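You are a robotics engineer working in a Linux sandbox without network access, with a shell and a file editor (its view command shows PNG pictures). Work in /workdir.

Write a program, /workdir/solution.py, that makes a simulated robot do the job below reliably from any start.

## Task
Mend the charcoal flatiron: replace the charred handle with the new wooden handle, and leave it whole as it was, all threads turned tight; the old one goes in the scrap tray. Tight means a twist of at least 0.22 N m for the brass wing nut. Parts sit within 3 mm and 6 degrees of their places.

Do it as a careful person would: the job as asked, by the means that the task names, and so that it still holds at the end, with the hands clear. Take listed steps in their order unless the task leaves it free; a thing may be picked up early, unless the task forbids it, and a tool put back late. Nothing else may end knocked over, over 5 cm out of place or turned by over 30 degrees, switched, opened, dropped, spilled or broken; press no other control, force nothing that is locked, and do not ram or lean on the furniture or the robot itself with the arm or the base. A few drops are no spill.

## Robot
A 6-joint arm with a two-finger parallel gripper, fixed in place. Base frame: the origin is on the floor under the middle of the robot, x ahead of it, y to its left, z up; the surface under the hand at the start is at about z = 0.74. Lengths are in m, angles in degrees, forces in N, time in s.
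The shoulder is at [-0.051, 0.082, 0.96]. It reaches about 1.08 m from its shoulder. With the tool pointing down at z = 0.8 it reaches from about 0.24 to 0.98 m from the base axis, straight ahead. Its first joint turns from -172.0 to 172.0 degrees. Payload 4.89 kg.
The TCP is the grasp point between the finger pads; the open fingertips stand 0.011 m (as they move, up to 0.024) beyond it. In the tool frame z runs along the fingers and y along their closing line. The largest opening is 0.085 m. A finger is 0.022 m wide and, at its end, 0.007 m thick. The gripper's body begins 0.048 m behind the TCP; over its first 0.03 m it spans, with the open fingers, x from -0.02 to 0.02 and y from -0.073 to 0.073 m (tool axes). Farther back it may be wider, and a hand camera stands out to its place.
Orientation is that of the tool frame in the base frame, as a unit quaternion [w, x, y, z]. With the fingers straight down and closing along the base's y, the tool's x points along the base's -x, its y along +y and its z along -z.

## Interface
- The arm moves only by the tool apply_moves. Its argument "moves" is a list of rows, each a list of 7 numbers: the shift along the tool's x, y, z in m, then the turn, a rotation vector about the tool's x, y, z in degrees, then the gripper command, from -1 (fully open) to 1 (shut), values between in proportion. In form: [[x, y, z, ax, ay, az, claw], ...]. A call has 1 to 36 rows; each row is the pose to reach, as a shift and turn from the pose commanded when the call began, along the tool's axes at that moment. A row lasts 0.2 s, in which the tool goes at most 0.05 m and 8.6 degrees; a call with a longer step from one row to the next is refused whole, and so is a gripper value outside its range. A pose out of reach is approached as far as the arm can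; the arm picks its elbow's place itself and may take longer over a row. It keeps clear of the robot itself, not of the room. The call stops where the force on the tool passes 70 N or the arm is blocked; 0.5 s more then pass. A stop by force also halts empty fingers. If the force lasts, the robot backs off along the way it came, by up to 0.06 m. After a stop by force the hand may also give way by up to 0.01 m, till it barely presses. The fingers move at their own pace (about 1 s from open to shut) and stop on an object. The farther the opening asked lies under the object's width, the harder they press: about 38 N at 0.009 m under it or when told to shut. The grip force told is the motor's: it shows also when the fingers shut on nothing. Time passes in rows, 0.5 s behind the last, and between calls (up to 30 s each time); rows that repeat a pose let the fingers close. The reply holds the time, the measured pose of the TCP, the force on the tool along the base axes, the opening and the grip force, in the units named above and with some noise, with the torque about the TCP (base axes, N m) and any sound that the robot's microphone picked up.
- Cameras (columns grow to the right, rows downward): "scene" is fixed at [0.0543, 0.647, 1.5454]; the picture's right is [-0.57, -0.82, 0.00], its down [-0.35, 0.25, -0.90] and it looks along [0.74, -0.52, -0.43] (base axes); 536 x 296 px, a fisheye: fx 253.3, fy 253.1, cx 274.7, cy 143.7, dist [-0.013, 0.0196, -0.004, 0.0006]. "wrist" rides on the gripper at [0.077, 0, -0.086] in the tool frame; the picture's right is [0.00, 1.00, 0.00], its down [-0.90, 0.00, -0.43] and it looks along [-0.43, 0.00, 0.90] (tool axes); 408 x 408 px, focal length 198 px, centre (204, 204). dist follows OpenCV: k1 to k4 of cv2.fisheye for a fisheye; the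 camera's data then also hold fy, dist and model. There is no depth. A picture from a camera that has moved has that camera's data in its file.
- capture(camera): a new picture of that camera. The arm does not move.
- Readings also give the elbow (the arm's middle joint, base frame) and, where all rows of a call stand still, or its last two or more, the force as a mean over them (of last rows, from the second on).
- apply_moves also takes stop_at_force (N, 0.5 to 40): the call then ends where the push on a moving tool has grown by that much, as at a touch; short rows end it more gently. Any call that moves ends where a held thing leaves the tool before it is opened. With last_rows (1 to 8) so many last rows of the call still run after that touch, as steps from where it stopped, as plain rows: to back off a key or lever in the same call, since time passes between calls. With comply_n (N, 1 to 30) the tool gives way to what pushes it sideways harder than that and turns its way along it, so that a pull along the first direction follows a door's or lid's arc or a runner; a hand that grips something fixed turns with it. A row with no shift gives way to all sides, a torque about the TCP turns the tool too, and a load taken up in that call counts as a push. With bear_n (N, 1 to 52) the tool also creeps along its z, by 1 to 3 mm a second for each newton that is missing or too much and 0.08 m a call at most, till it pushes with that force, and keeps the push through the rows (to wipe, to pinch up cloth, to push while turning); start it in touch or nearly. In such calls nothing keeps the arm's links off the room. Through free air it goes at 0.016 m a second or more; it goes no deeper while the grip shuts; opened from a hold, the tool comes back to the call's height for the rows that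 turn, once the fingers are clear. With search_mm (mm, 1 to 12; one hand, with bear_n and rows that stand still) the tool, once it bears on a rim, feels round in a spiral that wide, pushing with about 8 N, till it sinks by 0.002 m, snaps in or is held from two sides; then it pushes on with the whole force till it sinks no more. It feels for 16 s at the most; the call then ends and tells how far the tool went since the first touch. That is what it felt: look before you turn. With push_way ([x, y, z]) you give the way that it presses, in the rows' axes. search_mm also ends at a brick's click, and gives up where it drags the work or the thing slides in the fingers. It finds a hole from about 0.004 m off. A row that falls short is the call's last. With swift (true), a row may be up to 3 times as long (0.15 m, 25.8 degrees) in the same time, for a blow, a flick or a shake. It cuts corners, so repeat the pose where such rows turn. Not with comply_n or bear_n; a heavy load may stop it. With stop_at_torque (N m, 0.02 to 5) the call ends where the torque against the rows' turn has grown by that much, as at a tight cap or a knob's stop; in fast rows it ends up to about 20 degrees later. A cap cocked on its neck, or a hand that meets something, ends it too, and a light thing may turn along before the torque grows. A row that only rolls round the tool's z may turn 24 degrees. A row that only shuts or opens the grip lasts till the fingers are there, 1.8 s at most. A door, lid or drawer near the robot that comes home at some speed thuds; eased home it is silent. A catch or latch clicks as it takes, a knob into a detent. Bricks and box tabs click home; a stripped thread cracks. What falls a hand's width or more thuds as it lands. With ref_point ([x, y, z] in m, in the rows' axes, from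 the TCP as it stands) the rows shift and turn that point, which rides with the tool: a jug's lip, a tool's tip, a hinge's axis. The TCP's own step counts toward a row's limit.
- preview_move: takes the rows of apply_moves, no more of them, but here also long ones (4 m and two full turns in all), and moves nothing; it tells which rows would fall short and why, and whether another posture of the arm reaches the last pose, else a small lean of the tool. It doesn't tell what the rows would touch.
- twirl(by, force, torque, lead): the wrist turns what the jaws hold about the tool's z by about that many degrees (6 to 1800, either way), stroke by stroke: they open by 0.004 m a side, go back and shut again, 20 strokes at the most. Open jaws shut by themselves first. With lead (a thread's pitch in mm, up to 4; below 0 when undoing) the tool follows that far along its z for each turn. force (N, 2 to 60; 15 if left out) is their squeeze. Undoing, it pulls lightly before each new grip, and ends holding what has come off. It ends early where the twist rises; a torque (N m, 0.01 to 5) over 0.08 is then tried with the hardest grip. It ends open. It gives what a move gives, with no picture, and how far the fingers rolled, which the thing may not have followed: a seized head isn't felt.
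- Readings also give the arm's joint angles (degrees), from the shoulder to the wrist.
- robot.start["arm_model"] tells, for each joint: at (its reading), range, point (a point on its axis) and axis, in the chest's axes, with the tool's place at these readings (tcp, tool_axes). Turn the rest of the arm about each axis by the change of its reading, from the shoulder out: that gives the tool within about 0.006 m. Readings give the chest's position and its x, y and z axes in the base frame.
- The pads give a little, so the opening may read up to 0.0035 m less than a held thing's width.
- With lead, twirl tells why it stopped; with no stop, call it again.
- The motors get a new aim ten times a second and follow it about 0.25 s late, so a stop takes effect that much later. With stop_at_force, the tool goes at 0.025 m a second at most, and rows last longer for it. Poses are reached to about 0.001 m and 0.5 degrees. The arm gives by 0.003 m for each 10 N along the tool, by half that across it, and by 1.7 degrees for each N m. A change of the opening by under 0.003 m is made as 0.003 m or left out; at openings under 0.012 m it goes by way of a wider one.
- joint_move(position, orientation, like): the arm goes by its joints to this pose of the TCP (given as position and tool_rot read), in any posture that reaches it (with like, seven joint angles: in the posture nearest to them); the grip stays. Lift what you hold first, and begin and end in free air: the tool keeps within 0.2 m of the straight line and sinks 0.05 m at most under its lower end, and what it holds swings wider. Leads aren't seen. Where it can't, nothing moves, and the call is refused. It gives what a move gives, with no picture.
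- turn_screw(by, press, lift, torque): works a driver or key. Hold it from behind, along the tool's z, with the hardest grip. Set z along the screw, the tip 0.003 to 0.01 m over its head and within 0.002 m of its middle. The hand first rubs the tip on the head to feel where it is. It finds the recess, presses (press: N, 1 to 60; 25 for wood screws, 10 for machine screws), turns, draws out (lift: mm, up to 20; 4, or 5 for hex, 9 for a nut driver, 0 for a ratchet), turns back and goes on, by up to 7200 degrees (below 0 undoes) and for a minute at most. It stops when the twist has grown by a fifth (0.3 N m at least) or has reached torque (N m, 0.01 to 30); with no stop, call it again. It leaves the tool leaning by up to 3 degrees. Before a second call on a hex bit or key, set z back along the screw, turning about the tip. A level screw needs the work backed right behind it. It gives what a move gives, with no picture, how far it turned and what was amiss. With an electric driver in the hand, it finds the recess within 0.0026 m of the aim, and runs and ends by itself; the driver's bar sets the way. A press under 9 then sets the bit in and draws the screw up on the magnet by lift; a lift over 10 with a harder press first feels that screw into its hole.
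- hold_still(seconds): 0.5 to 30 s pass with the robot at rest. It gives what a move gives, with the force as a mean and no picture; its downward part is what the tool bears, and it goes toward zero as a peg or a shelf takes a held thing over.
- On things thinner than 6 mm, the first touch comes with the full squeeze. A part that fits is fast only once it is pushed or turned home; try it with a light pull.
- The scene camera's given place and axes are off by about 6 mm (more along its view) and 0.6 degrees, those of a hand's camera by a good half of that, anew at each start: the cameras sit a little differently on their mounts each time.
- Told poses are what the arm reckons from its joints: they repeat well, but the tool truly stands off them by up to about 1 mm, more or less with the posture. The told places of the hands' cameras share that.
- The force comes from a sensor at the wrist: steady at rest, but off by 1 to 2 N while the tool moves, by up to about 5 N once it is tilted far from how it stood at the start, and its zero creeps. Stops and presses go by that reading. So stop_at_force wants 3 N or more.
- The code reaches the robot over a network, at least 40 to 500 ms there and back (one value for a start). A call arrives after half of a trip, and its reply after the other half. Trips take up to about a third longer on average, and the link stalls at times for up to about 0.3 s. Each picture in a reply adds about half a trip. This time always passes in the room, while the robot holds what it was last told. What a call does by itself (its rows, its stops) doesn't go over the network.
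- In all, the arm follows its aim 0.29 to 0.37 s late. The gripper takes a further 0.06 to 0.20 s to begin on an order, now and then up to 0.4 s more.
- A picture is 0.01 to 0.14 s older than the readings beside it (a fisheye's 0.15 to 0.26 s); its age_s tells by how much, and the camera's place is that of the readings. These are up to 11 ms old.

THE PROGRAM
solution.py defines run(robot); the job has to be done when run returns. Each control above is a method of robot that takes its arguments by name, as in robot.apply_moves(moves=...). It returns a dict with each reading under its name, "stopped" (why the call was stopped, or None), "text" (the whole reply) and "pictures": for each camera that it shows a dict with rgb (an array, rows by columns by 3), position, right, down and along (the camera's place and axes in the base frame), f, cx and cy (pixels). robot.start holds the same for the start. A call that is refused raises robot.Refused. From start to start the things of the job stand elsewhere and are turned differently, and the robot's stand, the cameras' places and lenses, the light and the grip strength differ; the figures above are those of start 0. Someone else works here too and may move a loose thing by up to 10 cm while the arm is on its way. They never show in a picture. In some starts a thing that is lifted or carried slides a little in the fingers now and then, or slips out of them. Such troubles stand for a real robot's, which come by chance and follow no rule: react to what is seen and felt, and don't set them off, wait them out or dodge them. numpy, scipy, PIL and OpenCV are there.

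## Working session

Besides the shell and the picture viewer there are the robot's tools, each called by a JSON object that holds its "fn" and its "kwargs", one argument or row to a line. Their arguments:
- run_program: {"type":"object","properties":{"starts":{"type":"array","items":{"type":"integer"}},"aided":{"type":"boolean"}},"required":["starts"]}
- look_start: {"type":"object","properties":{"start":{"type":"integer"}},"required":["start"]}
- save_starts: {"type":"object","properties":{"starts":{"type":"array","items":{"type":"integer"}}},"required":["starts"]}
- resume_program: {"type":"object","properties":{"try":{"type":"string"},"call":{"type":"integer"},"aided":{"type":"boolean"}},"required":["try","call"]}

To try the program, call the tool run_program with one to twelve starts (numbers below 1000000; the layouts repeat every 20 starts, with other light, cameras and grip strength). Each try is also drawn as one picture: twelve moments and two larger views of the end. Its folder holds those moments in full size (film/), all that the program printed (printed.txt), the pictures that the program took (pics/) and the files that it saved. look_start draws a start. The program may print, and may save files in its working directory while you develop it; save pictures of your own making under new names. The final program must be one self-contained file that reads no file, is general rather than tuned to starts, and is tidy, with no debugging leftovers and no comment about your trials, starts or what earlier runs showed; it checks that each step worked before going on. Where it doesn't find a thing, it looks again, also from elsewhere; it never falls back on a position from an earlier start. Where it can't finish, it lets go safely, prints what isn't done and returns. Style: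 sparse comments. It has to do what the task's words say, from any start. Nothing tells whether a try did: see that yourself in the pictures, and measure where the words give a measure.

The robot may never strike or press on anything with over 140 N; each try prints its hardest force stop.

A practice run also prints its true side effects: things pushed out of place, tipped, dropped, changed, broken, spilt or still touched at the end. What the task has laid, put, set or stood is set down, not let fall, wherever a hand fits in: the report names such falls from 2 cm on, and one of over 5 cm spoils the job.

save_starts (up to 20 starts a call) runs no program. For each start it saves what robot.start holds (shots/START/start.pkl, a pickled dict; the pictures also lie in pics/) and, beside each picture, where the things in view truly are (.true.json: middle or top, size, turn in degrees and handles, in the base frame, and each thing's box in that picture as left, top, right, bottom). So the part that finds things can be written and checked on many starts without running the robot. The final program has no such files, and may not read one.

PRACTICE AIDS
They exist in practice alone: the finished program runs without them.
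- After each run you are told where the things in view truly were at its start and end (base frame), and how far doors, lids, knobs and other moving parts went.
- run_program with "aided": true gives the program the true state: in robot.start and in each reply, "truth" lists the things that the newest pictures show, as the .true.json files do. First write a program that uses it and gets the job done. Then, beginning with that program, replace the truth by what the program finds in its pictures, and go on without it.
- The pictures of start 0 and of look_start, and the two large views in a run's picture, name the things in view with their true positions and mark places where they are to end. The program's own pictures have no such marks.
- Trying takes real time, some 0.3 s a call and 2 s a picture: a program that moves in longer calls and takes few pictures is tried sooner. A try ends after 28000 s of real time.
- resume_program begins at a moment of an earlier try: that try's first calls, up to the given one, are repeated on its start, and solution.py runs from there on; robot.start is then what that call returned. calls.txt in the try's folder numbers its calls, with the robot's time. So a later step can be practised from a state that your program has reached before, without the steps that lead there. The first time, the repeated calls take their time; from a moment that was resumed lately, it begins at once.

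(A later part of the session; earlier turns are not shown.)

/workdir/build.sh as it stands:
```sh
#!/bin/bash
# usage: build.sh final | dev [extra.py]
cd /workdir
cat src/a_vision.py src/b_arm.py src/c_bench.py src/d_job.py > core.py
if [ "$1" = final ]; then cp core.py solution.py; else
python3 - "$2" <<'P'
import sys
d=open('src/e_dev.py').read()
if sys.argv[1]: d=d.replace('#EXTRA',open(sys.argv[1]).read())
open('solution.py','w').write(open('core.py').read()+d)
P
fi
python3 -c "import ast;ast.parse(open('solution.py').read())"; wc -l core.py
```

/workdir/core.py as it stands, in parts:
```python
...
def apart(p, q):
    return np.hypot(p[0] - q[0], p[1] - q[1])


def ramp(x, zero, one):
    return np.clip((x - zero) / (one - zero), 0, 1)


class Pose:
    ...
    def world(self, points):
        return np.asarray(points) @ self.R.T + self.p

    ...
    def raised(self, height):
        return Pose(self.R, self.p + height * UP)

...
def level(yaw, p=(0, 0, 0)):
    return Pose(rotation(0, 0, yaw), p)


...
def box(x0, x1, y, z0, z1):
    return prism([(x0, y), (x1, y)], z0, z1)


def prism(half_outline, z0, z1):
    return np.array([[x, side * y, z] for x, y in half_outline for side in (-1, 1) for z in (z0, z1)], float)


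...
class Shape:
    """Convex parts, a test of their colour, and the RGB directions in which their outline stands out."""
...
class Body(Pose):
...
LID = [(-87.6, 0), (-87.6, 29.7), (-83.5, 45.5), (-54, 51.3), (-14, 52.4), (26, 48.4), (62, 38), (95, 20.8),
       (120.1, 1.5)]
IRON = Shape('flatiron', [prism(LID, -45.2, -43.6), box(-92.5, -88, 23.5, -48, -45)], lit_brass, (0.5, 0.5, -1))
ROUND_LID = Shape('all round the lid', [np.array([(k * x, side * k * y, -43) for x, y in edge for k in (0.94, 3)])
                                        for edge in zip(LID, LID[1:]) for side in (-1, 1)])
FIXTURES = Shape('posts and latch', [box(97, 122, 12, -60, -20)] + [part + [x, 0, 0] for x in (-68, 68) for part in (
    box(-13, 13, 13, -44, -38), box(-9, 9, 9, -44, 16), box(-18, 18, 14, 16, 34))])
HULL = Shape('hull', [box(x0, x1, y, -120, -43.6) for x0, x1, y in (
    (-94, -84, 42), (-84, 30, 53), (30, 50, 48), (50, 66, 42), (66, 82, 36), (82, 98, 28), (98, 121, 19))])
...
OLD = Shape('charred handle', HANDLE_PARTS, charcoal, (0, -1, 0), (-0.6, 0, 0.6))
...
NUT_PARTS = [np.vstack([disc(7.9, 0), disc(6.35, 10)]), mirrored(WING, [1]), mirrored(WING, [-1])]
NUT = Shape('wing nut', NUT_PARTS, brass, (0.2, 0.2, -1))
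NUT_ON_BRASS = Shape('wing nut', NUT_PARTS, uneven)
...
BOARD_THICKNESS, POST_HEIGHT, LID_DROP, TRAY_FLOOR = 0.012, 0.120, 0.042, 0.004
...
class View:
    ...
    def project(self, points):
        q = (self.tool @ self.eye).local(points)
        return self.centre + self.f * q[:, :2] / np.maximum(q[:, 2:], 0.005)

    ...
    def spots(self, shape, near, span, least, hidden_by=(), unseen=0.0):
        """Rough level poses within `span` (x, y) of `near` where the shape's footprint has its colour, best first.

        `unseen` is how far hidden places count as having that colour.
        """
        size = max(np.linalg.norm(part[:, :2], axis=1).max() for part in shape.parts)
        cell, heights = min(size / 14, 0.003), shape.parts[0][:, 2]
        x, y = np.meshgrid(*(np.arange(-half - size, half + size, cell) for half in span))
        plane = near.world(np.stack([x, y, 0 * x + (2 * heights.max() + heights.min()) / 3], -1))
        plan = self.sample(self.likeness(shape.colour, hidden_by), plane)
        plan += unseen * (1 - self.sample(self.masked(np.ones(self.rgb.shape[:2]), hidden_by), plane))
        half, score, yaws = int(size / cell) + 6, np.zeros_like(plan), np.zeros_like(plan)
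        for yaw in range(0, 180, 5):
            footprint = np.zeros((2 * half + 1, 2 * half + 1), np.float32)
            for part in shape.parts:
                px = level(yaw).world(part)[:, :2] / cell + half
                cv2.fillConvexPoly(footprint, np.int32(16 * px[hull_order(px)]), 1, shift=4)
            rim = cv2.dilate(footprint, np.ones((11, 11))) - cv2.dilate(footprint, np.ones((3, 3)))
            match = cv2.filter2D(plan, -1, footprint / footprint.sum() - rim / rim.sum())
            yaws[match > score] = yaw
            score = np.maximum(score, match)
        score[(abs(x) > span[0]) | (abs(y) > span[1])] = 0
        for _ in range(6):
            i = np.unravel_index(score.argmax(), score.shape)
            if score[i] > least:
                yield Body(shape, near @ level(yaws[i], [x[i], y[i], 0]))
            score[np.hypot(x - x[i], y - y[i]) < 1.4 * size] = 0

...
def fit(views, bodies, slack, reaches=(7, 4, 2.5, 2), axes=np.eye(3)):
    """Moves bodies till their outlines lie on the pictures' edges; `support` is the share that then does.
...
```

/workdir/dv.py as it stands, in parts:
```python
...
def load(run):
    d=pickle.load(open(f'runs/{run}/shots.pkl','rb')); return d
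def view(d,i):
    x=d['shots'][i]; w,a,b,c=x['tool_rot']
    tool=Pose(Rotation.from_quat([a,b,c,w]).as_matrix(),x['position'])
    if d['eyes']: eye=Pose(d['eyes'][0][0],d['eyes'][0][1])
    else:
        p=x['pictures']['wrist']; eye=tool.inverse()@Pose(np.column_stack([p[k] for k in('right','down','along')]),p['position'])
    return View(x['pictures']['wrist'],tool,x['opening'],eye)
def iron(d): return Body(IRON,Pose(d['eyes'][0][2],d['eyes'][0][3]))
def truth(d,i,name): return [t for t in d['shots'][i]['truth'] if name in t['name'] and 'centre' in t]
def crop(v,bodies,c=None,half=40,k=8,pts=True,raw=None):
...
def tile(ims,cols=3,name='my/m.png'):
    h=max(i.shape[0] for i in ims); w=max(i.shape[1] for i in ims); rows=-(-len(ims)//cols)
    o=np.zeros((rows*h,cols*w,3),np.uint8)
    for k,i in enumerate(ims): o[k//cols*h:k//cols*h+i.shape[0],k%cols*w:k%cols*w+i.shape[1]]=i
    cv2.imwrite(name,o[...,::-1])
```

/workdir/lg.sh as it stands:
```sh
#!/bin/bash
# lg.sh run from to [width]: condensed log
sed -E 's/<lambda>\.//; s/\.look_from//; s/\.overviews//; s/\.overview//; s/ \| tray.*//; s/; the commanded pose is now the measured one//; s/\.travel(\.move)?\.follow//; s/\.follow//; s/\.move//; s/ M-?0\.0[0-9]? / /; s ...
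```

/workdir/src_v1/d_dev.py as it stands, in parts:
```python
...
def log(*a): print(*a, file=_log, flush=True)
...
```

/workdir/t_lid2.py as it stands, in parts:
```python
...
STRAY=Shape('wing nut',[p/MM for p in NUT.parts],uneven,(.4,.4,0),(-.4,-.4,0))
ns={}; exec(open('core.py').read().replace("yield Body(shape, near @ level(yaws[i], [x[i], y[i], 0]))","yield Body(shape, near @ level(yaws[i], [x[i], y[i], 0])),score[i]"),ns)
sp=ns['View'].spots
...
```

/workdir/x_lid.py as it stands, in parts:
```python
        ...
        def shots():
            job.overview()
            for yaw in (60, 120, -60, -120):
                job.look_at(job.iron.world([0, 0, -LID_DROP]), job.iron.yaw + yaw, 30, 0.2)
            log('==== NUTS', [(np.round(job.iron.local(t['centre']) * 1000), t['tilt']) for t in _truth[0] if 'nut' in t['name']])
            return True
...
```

```bash
cd /workdir && grep -o "out of reach.*" runs/021_start81/log.txt | cut -c1-260 | head -4; python3 - <<'E'
import pickle,numpy as np
for s in (1,0): 
    st=pickle.load(open(f'shots/{s}/start.pkl','rb')); print(st['joint angles'],st['arm_model']['range'],st['chest position'],st['arm_model']['point'][0])
d=pickle.load(open('runs/021_start81/shots.pkl','rb'))
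for x in d['shots'][8:22]: print(x['tag'][-40:],np.round(x['position'],2),x['joint angles'])
E
sed -n 338,343p runs/021_start65/log.txt | cut -c1-170; for s in 72 78; do n=$(grep -n "withdraw" runs/021_start$s/log.txt | head -1 | cut -d: -f1); ./lg.sh 021_start$s $((n-16)) $((n+1)) 140 | grep -v SHOT; done; cat > t_n.py <<'E'
from dv import *
ims=[]
for r,pat in (('69',0),('60',-1),('85',0),('78',0),('81',-1)):
    d=load('021_start'+r); ids=[i for i,x in enumerate(d['shots']) if 'nut_on_iron' in x['tag']]
    if not ids: continue
    v=view(d,ids[pat]); I=iron(d); ims.append(crop(v,[],c=v.project(I.world([[0.01,0,-.03]]))[0],half=125,k=2))
tile(ims,3)
E
python3 t_n.py
```

```text
out of reach, approached as far as the arm can: row 2 (row 2: the arm would meet the robot's body; short by 0.012 m and 0.0 degrees)
out of reach, approached as far as the arm can: row 3 (row 3: the arm would meet the robot's body; short by 0.007 m and 0.0 degrees)
out of reach, approached as far as the arm can: row 1 (row 1: the arm would meet the robot's body; short by 0.006 m and 0.0 degrees)
out of reach, approached as far as the arm can: row 3 (row 3: the arm would meet the robot's body; short by 0.006 m and 0.0 degrees)
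[-45.1, -0.2, 0.0, 87.0, 86.8, 90.0, -45.1] [[-170.0, 170.0], [-95.0, 112.0], [0.0, 0.0], [2.0, 164.0], [-66.0, 273.0], [-170.0, 170.0], [-175.0, 175.0]] [-0.0001, -0.0, 0.96] [0.06, 0.0, 0.0]
[53.4, 3.5, 0.0, 86.0, 89.4, 90.0, 53.5] [[-170.0, 170.0], [-95.0, 112.0], [0.0, 0.0], [2.0, 164.0], [-66.0, 273.0], [-170.0, 170.0], [-175.0, 175.0]] [0.0, -0.0002, 0.96] [0.06, 0.0, 0.0]
remove_nut.look_at_stud.look_from.look [ 0.31 -0.65  0.94] [-80.0, 30.1, 0.0, 81.3, 111.5, 90.1, 10.0]
remove_nut.let_go_and_look.look [ 0.31 -0.64  0.93] [-80.1, 30.6, 0.0, 82.2, 112.8, 90.1, 37.8]
remove_nut.look_at_held.look [ 0.31 -0.64  0.96] [-80.1, 29.3, 0.0, 80.2, 109.7, 90.0, -31.2]
overviews.survey.overview.look_from.look [ 0.38 -0.61  1.04] [-74.0, 26.7, 0.0, 71.6, 98.1, 89.9, 15.8]
ke_nut.find_nut.nut_on_iron.look_at.look [ 0.38 -0.64  0.93] [-71.4, 31.6, 0.0, 83.1, 121.4, 97.4, 48.0]
ke_nut.find_nut.nut_on_iron.look_at.look [ 0.37 -0.64  0.93] [-75.8, 29.0, 0.0, 88.2, 126.9, 87.2, -15.4]
ke_nut.find_nut.nut_on_iron.look_at.look [ 0.37 -0.65  0.93] [-77.4, 38.2, 0.0, 68.3, 98.8, 83.3, -138.0]
ke_nut.find_nut.nut_on_iron.look_at.look [ 0.38 -0.65  0.93] [-72.4, 40.7, 0.0, 63.8, 95.7, 95.4, 147.7]
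nd_nut.overviews.overview.look_from.look [ 0.18 -0.62  1.04] [-91.6, 17.9, 0.0, 84.3, 101.9, 90.1, -1.8]
nd_nut.overviews.overview.look_from.look [ 0.23 -0.76  1.04] [-87.5, 39.6, 0.0, 51.1, 90.5, 90.1, 2.3]
ke_nut.find_nut.examine_nut.look_at.look [ 0.5  -0.73  0.81] [-67.3, 58.6, 0.0, 52.2, 115.2, 92.6, 30.5]
ke_nut.find_nut.examine_nut.look_at.look [ 0.52 -0.71  0.81] [-67.5, 58.3, 0.0, 52.2, 112.3, 85.4, -69.4]
overviews.survey.overview.look_from.look [ 0.38 -0.62  1.04] [-73.9, 26.7, 0.0, 71.8, 98.5, 89.9, 15.8]
ke_nut.find_nut.examine_nut.look_at.look [ 0.17 -0.58  0.81] [-91.3, 27.9, 0.0, 110.5, 143.0, 92.5, 26.5]
#331 t722 take_nut.free_nut.take.travel.move.follow p[204.7 845.3 851.9] y154.9 l0.0 j-84 F[-0.1 -0.4 -0.8] M-0.02 o85.3 g0
#332 t726 take_nut.free_nut.take.travel.follow p[242.2 830.7 941. ] y36.0 l0.3 j32 F[-0.1 -0.3 -0.7] M-0.02 o56.5 g0
#333 t730 take_nut.free_nut.take.travel.follow p[277.8 816.1 947.6] y-75.2 l0.1 j141 F[ 0.1  0.2 -0.4] M-0.02 o56.5 g0
#334 t732 take_nut.free_nut.take.travel.move.follow p[276.9 815.7 827. ] y-75.0 l0.3 j141 F[ 0.1  0.2 -0.4] M0.0 o56.5 g0
#335 t734 take_nut.free_nut.take.move.follow p[277.3 815.8 809.5] y-75.2 l0.1 j141 F[-0.1 -0.1  0.5] M-0.01 o56.5 g0 stopped in row 7: force
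#336 t736 withdraw.jaws p[277.5 815.8 809.6] y-75.2 l0.1 j141 F[ 0.2 -0.2  0.3] M0.0 o56.5 g0
189:#178 t342 nut_on_iron.look_at p[471.1 630.3 958.8] y-100.0 l0.2 j147 F[0.3 -0.3 0.6] o85.1 g0
190:#179 t342 nut_on_iron.look_at p[470.7 630.4 939.3] y-99.9 l0.2 j147 F[0. -0.1 0.5] o85.1 g0
193:#182 t346 free_nut.take p[471. 630.6 959.2] y-99.9 l0.2 j147 F[-0.1 -0.4 -0.3] o85.1 g0
194:#183 t350 free_nut.take p[440.5 662.3 952.9] y6.2 l6.1 j42 F[-0.3 -0.6 -0.6] o56.3 g0
195:#184 t354 free_nut.take p[412.4 691.9 947.1] y105.0 l12.0 j-48 F[-0.1 0. -0.4] o56.3 g0
196:#185 t355 free_nut.take p[412.5 691.7 906.7] y104.9 l12.1 j-48 F[0. 0.1 0.2] o56.3 g0
197:#186 t358 free_nut.take p[414.7 681.6 858.2] y104.9 l12.1 j-49 F[0.1 -0.2 0.2] o56.3 g0
198:#187 t360 take.jaws p[414.6 681.8 857.8] y104.9 l12.0 j-49 F[-0.7 0.5 0. ] o14.0 g31
199:#188 t362 take.lift p[414.2 683.3 883.6] y105.1 l11.6 j-49 F[-1.4 5.6 -9.1] o14.0 g31
200:#189 t364 put_aside.set_down p[415.4 681.5 967.1] y104.9 l12.0 j-49 F[-0.2 0.1 -0.9] o3.1 g27
201:#190 t368 put_aside.set_down p[348.7 548.5 814.8] y74.6 l11.9 j-23 F[-0.1 -0.4 -1.1] o3.1 g26
202:#191 t370 put_aside.set_down p[348.6 548.8 809.5] y74.6 l11.9 j-23 F[-0.1 -0.2 -0.4] o3.1 g27
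203:#192 t372 take_nut.set_down.touch p[348.8 548.7 799.7] y74.6 l11.9 j-23 F[-0.4 -0.7 -0.8] o3.1 g27 stopped in row 7: force
204:#193 t373 take_nut.free_nut.touch.bear p[348.9 548.7 799.7] y74.6 l11.9 j-23 F[-0.5 -0.8 2.2] o3.1 g26
205:#194 t375 withdraw.lift p[348.3 548.9 828.3] y74.8 l12.1 j-23 F[0. -0.1 -0.9] o3.1 g26
158:#153 t333 examine_nut.look_at p[630.1 635.7 884.9] y9.1 l5.1 j31 F[-0.1 -0.3 0.1] o85.3 g0
159:#154 t334 examine_nut.look_at p[630.4 635. 806. ] y9.1 l5.1 j31 F[0.5 -0.2 0.4] o85.3 g0
161:#157 t338 examine_nut.look_at p[630.4 635.4 905.6] y9.1 l5.2 j31 F[0.3 -0.6 -0.4] o85.3 g0
162:#158 t342 examine_nut.look_at p[598.4 652.3 864.1] y129.3 l4.9 j-89 F[0.2 -0.4 0.5] o85.3 g0
163:#159 t343 examine_nut.look_at p[598.7 652. 805. ] y129.1 l5.0 j-89 F[-0.3 -0.2 0.1] o85.3 g0
165: fit wing nut p[610.3 634.2 751.6] y22.8 t0.0 s0.72 TRUE d[0.3 0.2 -0.1] y-157.0 t0
166:#162 t348 take_nut.take p[598.5 652.1 865.2] y129.1 l5.0 j-89 F[-0.1 -0.7 0.3] o85.3 g0
167:#163 t350 take_nut.take p[610.6 634.2 830.4] y112.7 l0.2 j-73 F[0. -0.1 -0.1] o47.2 g0
169: fit wing nut p[610.1 634.6 751.6] y22.8 t0.0 s0.68 TRUE d[0.1 0.6 -0.1] y-157.0 t0
170:#166 t353 take_nut.take p[610.4 634.3 824.9] y112.7 l0.2 j-73 F[-0.1 -0.5 0.6] o47.2 g0
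171:#167 t356 take_nut.take p[610.9 634.7 791.3] y112.7 l0.3 j-73 F[-0.4 0.2 0.9] o47.2 g0 stopped in row 12: force
172:#168 t358 take.jaws p[610.7 634.6 794.1] y112.7 l0.3 j-73 F[-0.6 -0.2 3.8] o26.5 g0
173:#169 t360 withdraw.jaws p[610.7 634.7 794.2] y112.7 l0.2 j-73 F[0.1 0.2 0.2] o47.2 g0
174:#170 t363 withdraw p[610. 634.5 841.3] y112.7 l0.3 j-73 F[0.3 0.1 0.1] o47.2 g0
```

View /workdir/my/m.png

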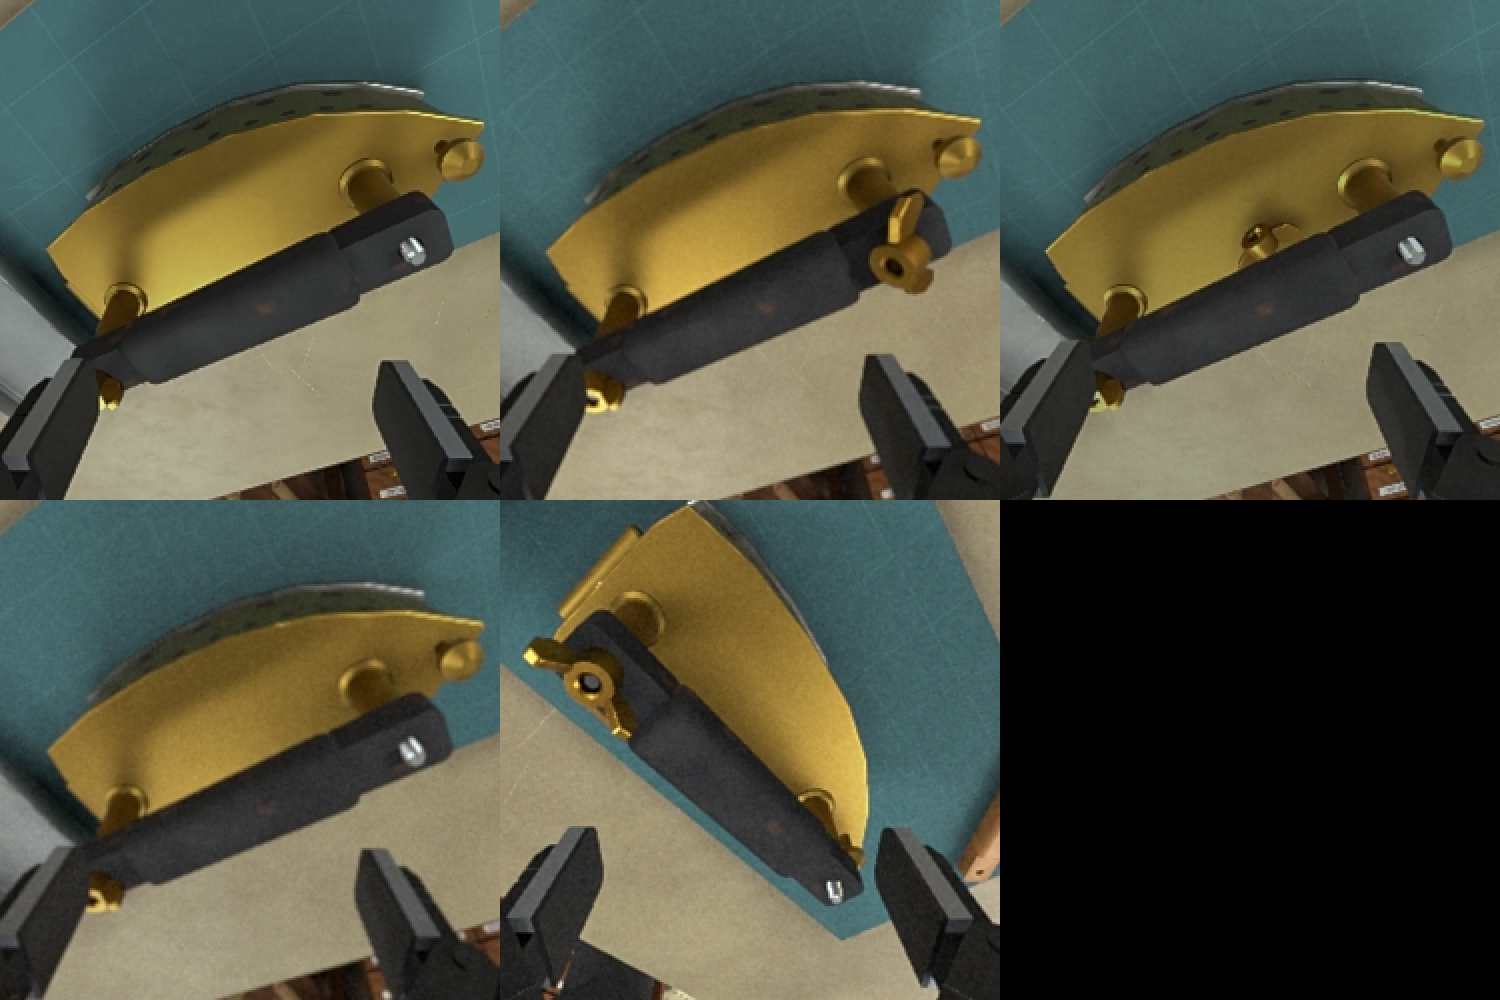

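```bash
cd /workdir && head -3 runs/021_start81/calls.txt | cut -c1-200; grep -E "^#(14[3-9]|15[0-9]) " runs/021_start81/log.txt | sed -E 's/ +/ /g; s/take_nut\.//' | cut -c1-250; grep "fit wing\|DROP" runs/021_start81/log.txt | tail -5 | cut -c1-130; python3 - <<'E'
import pickle,numpy as np
d=pickle.load(open('runs/021_start81/shots.pkl','rb'))
for x in d['shots'][-22:]: print(x['tag'][-30:],[t['centre'] for t in x['truth'] if 'nut' in t['name'] and t['centre'][2]<.89],end='; ')
E
```

```text
1 1.0 s hold_still
2 1.4 s capture
3 4.5 s apply_moves
#143 t292 take.jaws p[ 173.5 -565. 775.4] y29.2 l0.1 j-121 F[ 0.4 -1.3 2.4] M0.01 o35.6 g28
#144 t294 take.lift.move.follow p[ 173.5 -564.9 804.9] y29.2 l0.1 j-121 F[ 0. -0.5 0. ] M0.0 o35.6 g28
#145 t297 put_aside.set_down.travel.follow p[ 189.7 -547.8 808.1] y30.4 l67.9 j-110 F[ 1.2 0.5 -0.5] M0.0 o35.6 g28
#146 t299 put_aside.set_down.move.follow p[ 189.8 -548.2 803.7] y30.6 l67.8 j-110 F[ 1.7 0.5 -0.3] M-0.02 o35.6 g29
#147 t303 put_aside.set_down.touch.move.follow p[ 189.4 -548.4 773.3] y30.2 l67.9 j-110 F[1. 0.6 0.7] M-0.02 o35.6 g28 stopped in row 13: force
#148 t304 put_aside.set_down.touch.bear.move.follow p[ 189.4 -548.4 773.3] y30.1 l68.1 j-110 F[1. 0.5 3.2] M0.02 o35.6 g28
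#149 t305 put_aside.set_down.let_go.move.follow p[ 189.4 -548.4 773.3] y30.1 l68.1 j-110 F[0.9 0.5 3.3] M-0.01 o35.6 g28
#150 t306 put_aside.set_down.let_go.jaws p[ 189.5 -548.7 772.2] y30.1 l68.1 j-110 F[1.3 0.8 0.7] M0.02 o46.8 g0
#151 t308 put_aside.set_down.let_go.move.follow p[ 195.5 -544.9 775.2] y30.1 l68.1 j-108 F[ 1.2 0.4 -0.2] M-0.05 o46.8 g0 out of reach, approached as far as the arm can: row 2 (row 2: the arm would meet the robot's body; short by 0.012 m and 0.0 degr
#152 t309 put_aside.set_down.let_go.move.follow.move.follow p[ 189.3 -548.2 772. ] y30.3 l68.1 j-110 F[1.4 0.8 0.3] M0.01 o46.8 g0
#153 t310 withdraw.jaws p[ 189.3 -548.2 772.2] y30.1 l68.1 j-110 F[1.3 1. 0.4] M0.04 o46.8 g0
#154 t311 withdraw.move.follow p[ 196.1 -544.6 775.6] y30.1 l68.1 j-108 F[ 1.2 0.3 -0.6] M-0.05 o46.8 g0 out of reach, approached as far as the arm can: row 3 (row 3: the arm would meet the robot's body; short by 0.007 m and 0.0 degrees)
#155 t315 find_nut.overviews.survey.overview.look_from.travel.follow p[ 192.5 -459.6 882.9] y-6.0 l0.2 j-84 F[ 0.5 -0.2 0. ] M-0.01 o84.8 g0
#156 t317 find_nut.overviews.survey.overview.look_from.travel.follow.move.follow p[ 224.4 -462.2 864.2] y6.4 l0.2 j-93 F[-0.7 -0.1 0.1] M0.02 o84.8 g0
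#157 t318 withdraw.jaws p[ 224.2 -462.2 864.3] y6.4 l0.1 j-93 F[-0.5 -0.2 0.4] M0.01 o84.8 g0
#158 t321 withdraw.move.follow p[ 224.2 -462. 914.1] y6.4 l0.1 j-93 F[ 0.5 -0.5 0. ] M0.0 o84.8 g0
#159 t325 find_nut.overviews.survey.overview.look_from.travel.follow p[ 376.6 -615. 1039. ] y-89.6 l0.5 j16 F[ 0.2 0. -0.2] M0.01 o84.8 g0
      fit wing nut p[ 424.3 -506.3  740. ] y12.6 t0.0 s0.77  TRUE d[0.3 0.7 0.3] y14.0 t0
      fit wing nut p[ 424.3 -506.3  740. ] y14.0 t0.0 s0.79  TRUE d[0.3 0.7 0.3] y14.0 t0
      fit wing nut p[ 424.4 -505.4  770.7] y13.9 t1.9 s0.75  TRUE d[0.3 0.9 0. ] y14.0 t0
      fit wing nut p[ 424.2 -504.7  771.9] y13.6 t2.2 s0.75  TRUE d[0.1 1.7 1.2] y14.0 t0
==== DROP [ 40. -43. 101.]
take_nut.take.look [[0.424, -0.507, 0.749]]; look_at_held.look [[0.424, -0.506, 0.78]]; survey.overview.look_from.look [[0.328, -0.592, 0.767]]; d_nut.nut_on_iron.look_at.look [[0.328, -0.592, 0.767]]; d_nut.nut_on_iron.look_at.look [[0.328, -0.592, 0.767]]; d_nut.nut_on_iron.look_at.look []; d_nut.nut_on_iron.look_at.look []; rviews.overview.look_from.look [[0.328, -0.592, 0.767]]; rviews.overview.look_from.look [[0.328, -0.592, 0.767]]; rviews.overview.look_from.look [[0.328, -0.592, 0.767]]; d_nut.nut_on_iron.look_at.look [[0.328, -0.592, 0.767]]; d_nut.nut_on_iron.look_at.look [[0.328, -0.592, 0.767]]; d_nut.nut_on_iron.look_at.look []; d_nut.nut_on_iron.look_at.look []; rviews.overview.look_from.look [[0.328, -0.592, 0.767]]; d_nut.examine_nut.look_at.look [[0.328, -0.592, 0.767]]; rviews.overview.look_from.look [[0.328, -0.592, 0.767]]; rviews.overview.look_from.look [[0.328, -0.592, 0.767]]; d_nut.nut_on_iron.look_at.look [[0.328, -0.592, 0.767]]; d_nut.nut_on_iron.look_at.look [[0.328, -0.592, 0.767]]; d_nut.nut_on_iron.look_at.look []; d_nut.nut_on_iron.look_at.look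 []; 
```

```bash
cd /workdir && ./build.sh dev >/dev/null; cat > t_lid4.py <<'E'
from dv import *
import glob
ns={}; exec(open('core.py').read().replace("yield Body(shape, near @ level(yaws[i], [x[i], y[i], 0]))","yield Body(shape, near @ level(yaws[i], [x[i], y[i], 0])),score[i]"),ns)
sp=ns['View'].spots
def mk(s,a,b):
    def uneven(red,yellow,light):
        l=np.log(light+20); return ramp(cv2.GaussianBlur(abs(l-cv2.GaussianBlur(l,(0,0),s)),(0,0),1),a,b)
    return Shape('n',NUT_PARTS,uneven)
V={'grad':NUT_ON_BRASS,'2 .02':mk(2,.02,.05),'2 .03':mk(2,.03,.06),'1.5':mk(1.5,.015,.04)}
R={k:([],[]) for k in V}
for r in sorted(glob.glob('runs/02[01]_*')):
    d=load(r[5:]); I=iron(d)
    for i,x in enumerate(d['shots']):
        if not (x['tag'].startswith('look_at.') or 'nut_on_iron' in x['tag']) or (r[5:8]=='021' and i>30): continue
        v=view(d,i); I2=Body(IRON,I); fit([v],[Body(OLD,I),I2],{I2:(2,2,0,0,0,1)})
        T=[t for j in range(max(i-2,0),min(i+3,len(d['shots']))) for t in truth(d,j,'nut') if .82<t['centre'][2]<.86]
        own=[t for t in truth(d,i,'nut') if .82<t['centre'][2]<.86]
        for k,S in V.items():
            s=list(sp(v,S,I2.raised(-LID_DROP),(.1,.052),.05,[Body(ROUND_LID,I2),Body(FIXTURES,I2),Body(OLD,I2)]))
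            for t in own: R[k][0].append(max([sc for b,sc in s if apart(b.p,t['centre'])<.014],default=0))
            R[k][1].append(max([sc for b,sc in s if all(apart(b.p,t['centre'])>.03 for t in T)],default=0))
for k,(t,f) in R.items(): print(k,len(t),'true pct',np.round(np.percentile(t,[5,10,15,20,30,50]),2),'false top',np.round(sorted(f)[::-1][:12],2))
E
time python3 t_lid4.py; cat > t_n.py <<'E'
from dv import *
ns={}; exec(open('core.py').read().replace("yield Body(shape, near @ level(yaws[i], [x[i], y[i], 0]))","yield Body(shape, near @ level(yaws[i], [x[i], y[i], 0])),score[i]"),ns)
sp=ns['View'].spots
BODY=Shape('b',[prism(LID,-120,-42),box(-93,-86,25,-56,-42)])
d=load('021_start81'); I=iron(d); ims=[]; c=np.array([.328,-.592,.767]); n=len(d['shots'])
for i in range(n-20,n-3):
    v=view(d,i); o=[]
    for hid in ([Body(HULL,I),Body(FIXTURES,I)],[Body(BODY,I),Body(FIXTURES,I)]):
        S=list(sp(v,NUT,I.raised(-.12),(.2,.12),.03,hid)); o.append((round(float(max([s for b,s in S if apart(b.p,c)<.02],default=0)),2),round(float(max([s for b,s in S if apart(b.p,c)>.03],default=0)),2)))
    print(d['shots'][i]['tag'][-28:],o)
    if truth(d,i,'nut') and len(ims)<12: ims.append(crop(v,[],c=v.project(c[None])[0],half=40,k=4))
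tile(ims,4)
E
python3 t_n.py
```

```text
grad 129 true pct [0.   0.   0.   0.   0.   0.56] false top [0.46 0.44 0.43 0.43 0.43 0.43 0.43 0.43 0.42 0.42 0.36 0.36]
2 .02 129 true pct [0.   0.   0.   0.   0.   0.62] false top [0.22 0.19 0.18 0.17 0.16 0.14 0.14 0.14 0.14 0.14 0.14 0.14]
2 .03 129 true pct [0.   0.   0.   0.   0.   0.57] false top [0.16 0.14 0.12 0.12 0.12 0.12 0.12 0.11 0.11 0.1  0.1  0.1 ]
1.5 129 true pct [0.  0.  0.  0.  0.  0.6] false top [0.14 0.12 0.11 0.1  0.09 0.09 0.09 0.08 0.08 0.07 0.07 0.07]
rvey.overview.look_from.look [(0.09, 0.12), (0.23, 0.12)]
nut.nut_on_iron.look_at.look [(0.18, 0.0), (0.43, 0.0)]
nut.nut_on_iron.look_at.look [(0.27, 0.2), (0.45, 0.2)]
nut.nut_on_iron.look_at.look [(0.0, 0.0), (0.0, 0.0)]
nut.nut_on_iron.look_at.look [(0.0, 0.19), (0.0, 0.19)]
iews.overview.look_from.look [(0.06, 0.0), (0.1, 0.0)]
iews.overview.look_from.look [(0.0, 0.0), (0.0, 0.0)]
iews.overview.look_from.look [(0.0, 0.17), (0.0, 0.17)]
nut.nut_on_iron.look_at.look [(0.19, 0.0), (0.43, 0.0)]
nut.nut_on_iron.look_at.look [(0.24, 0.18), (0.43, 0.18)]
nut.nut_on_iron.look_at.look [(0.0, 0.0), (0.0, 0.0)]
nut.nut_on_iron.look_at.look [(0.0, 0.11), (0.0, 0.11)]
iews.overview.look_from.look [(0.19, 0.22), (0.41, 0.22)]
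nut.examine_nut.look_at.look [(0.15, 0.0), (0.28, 0.0)]
iews.overview.look_from.look [(0.05, 0.0), (0.1, 0.0)]
iews.overview.look_from.look [(0.0, 0.05), (0.0, 0.05)]
nut.nut_on_iron.look_at.look [(0.2, 0.0), (0.45, 0.0)]
real	0m27.347s
user	0m27.003s
sys	0m0.464s
```

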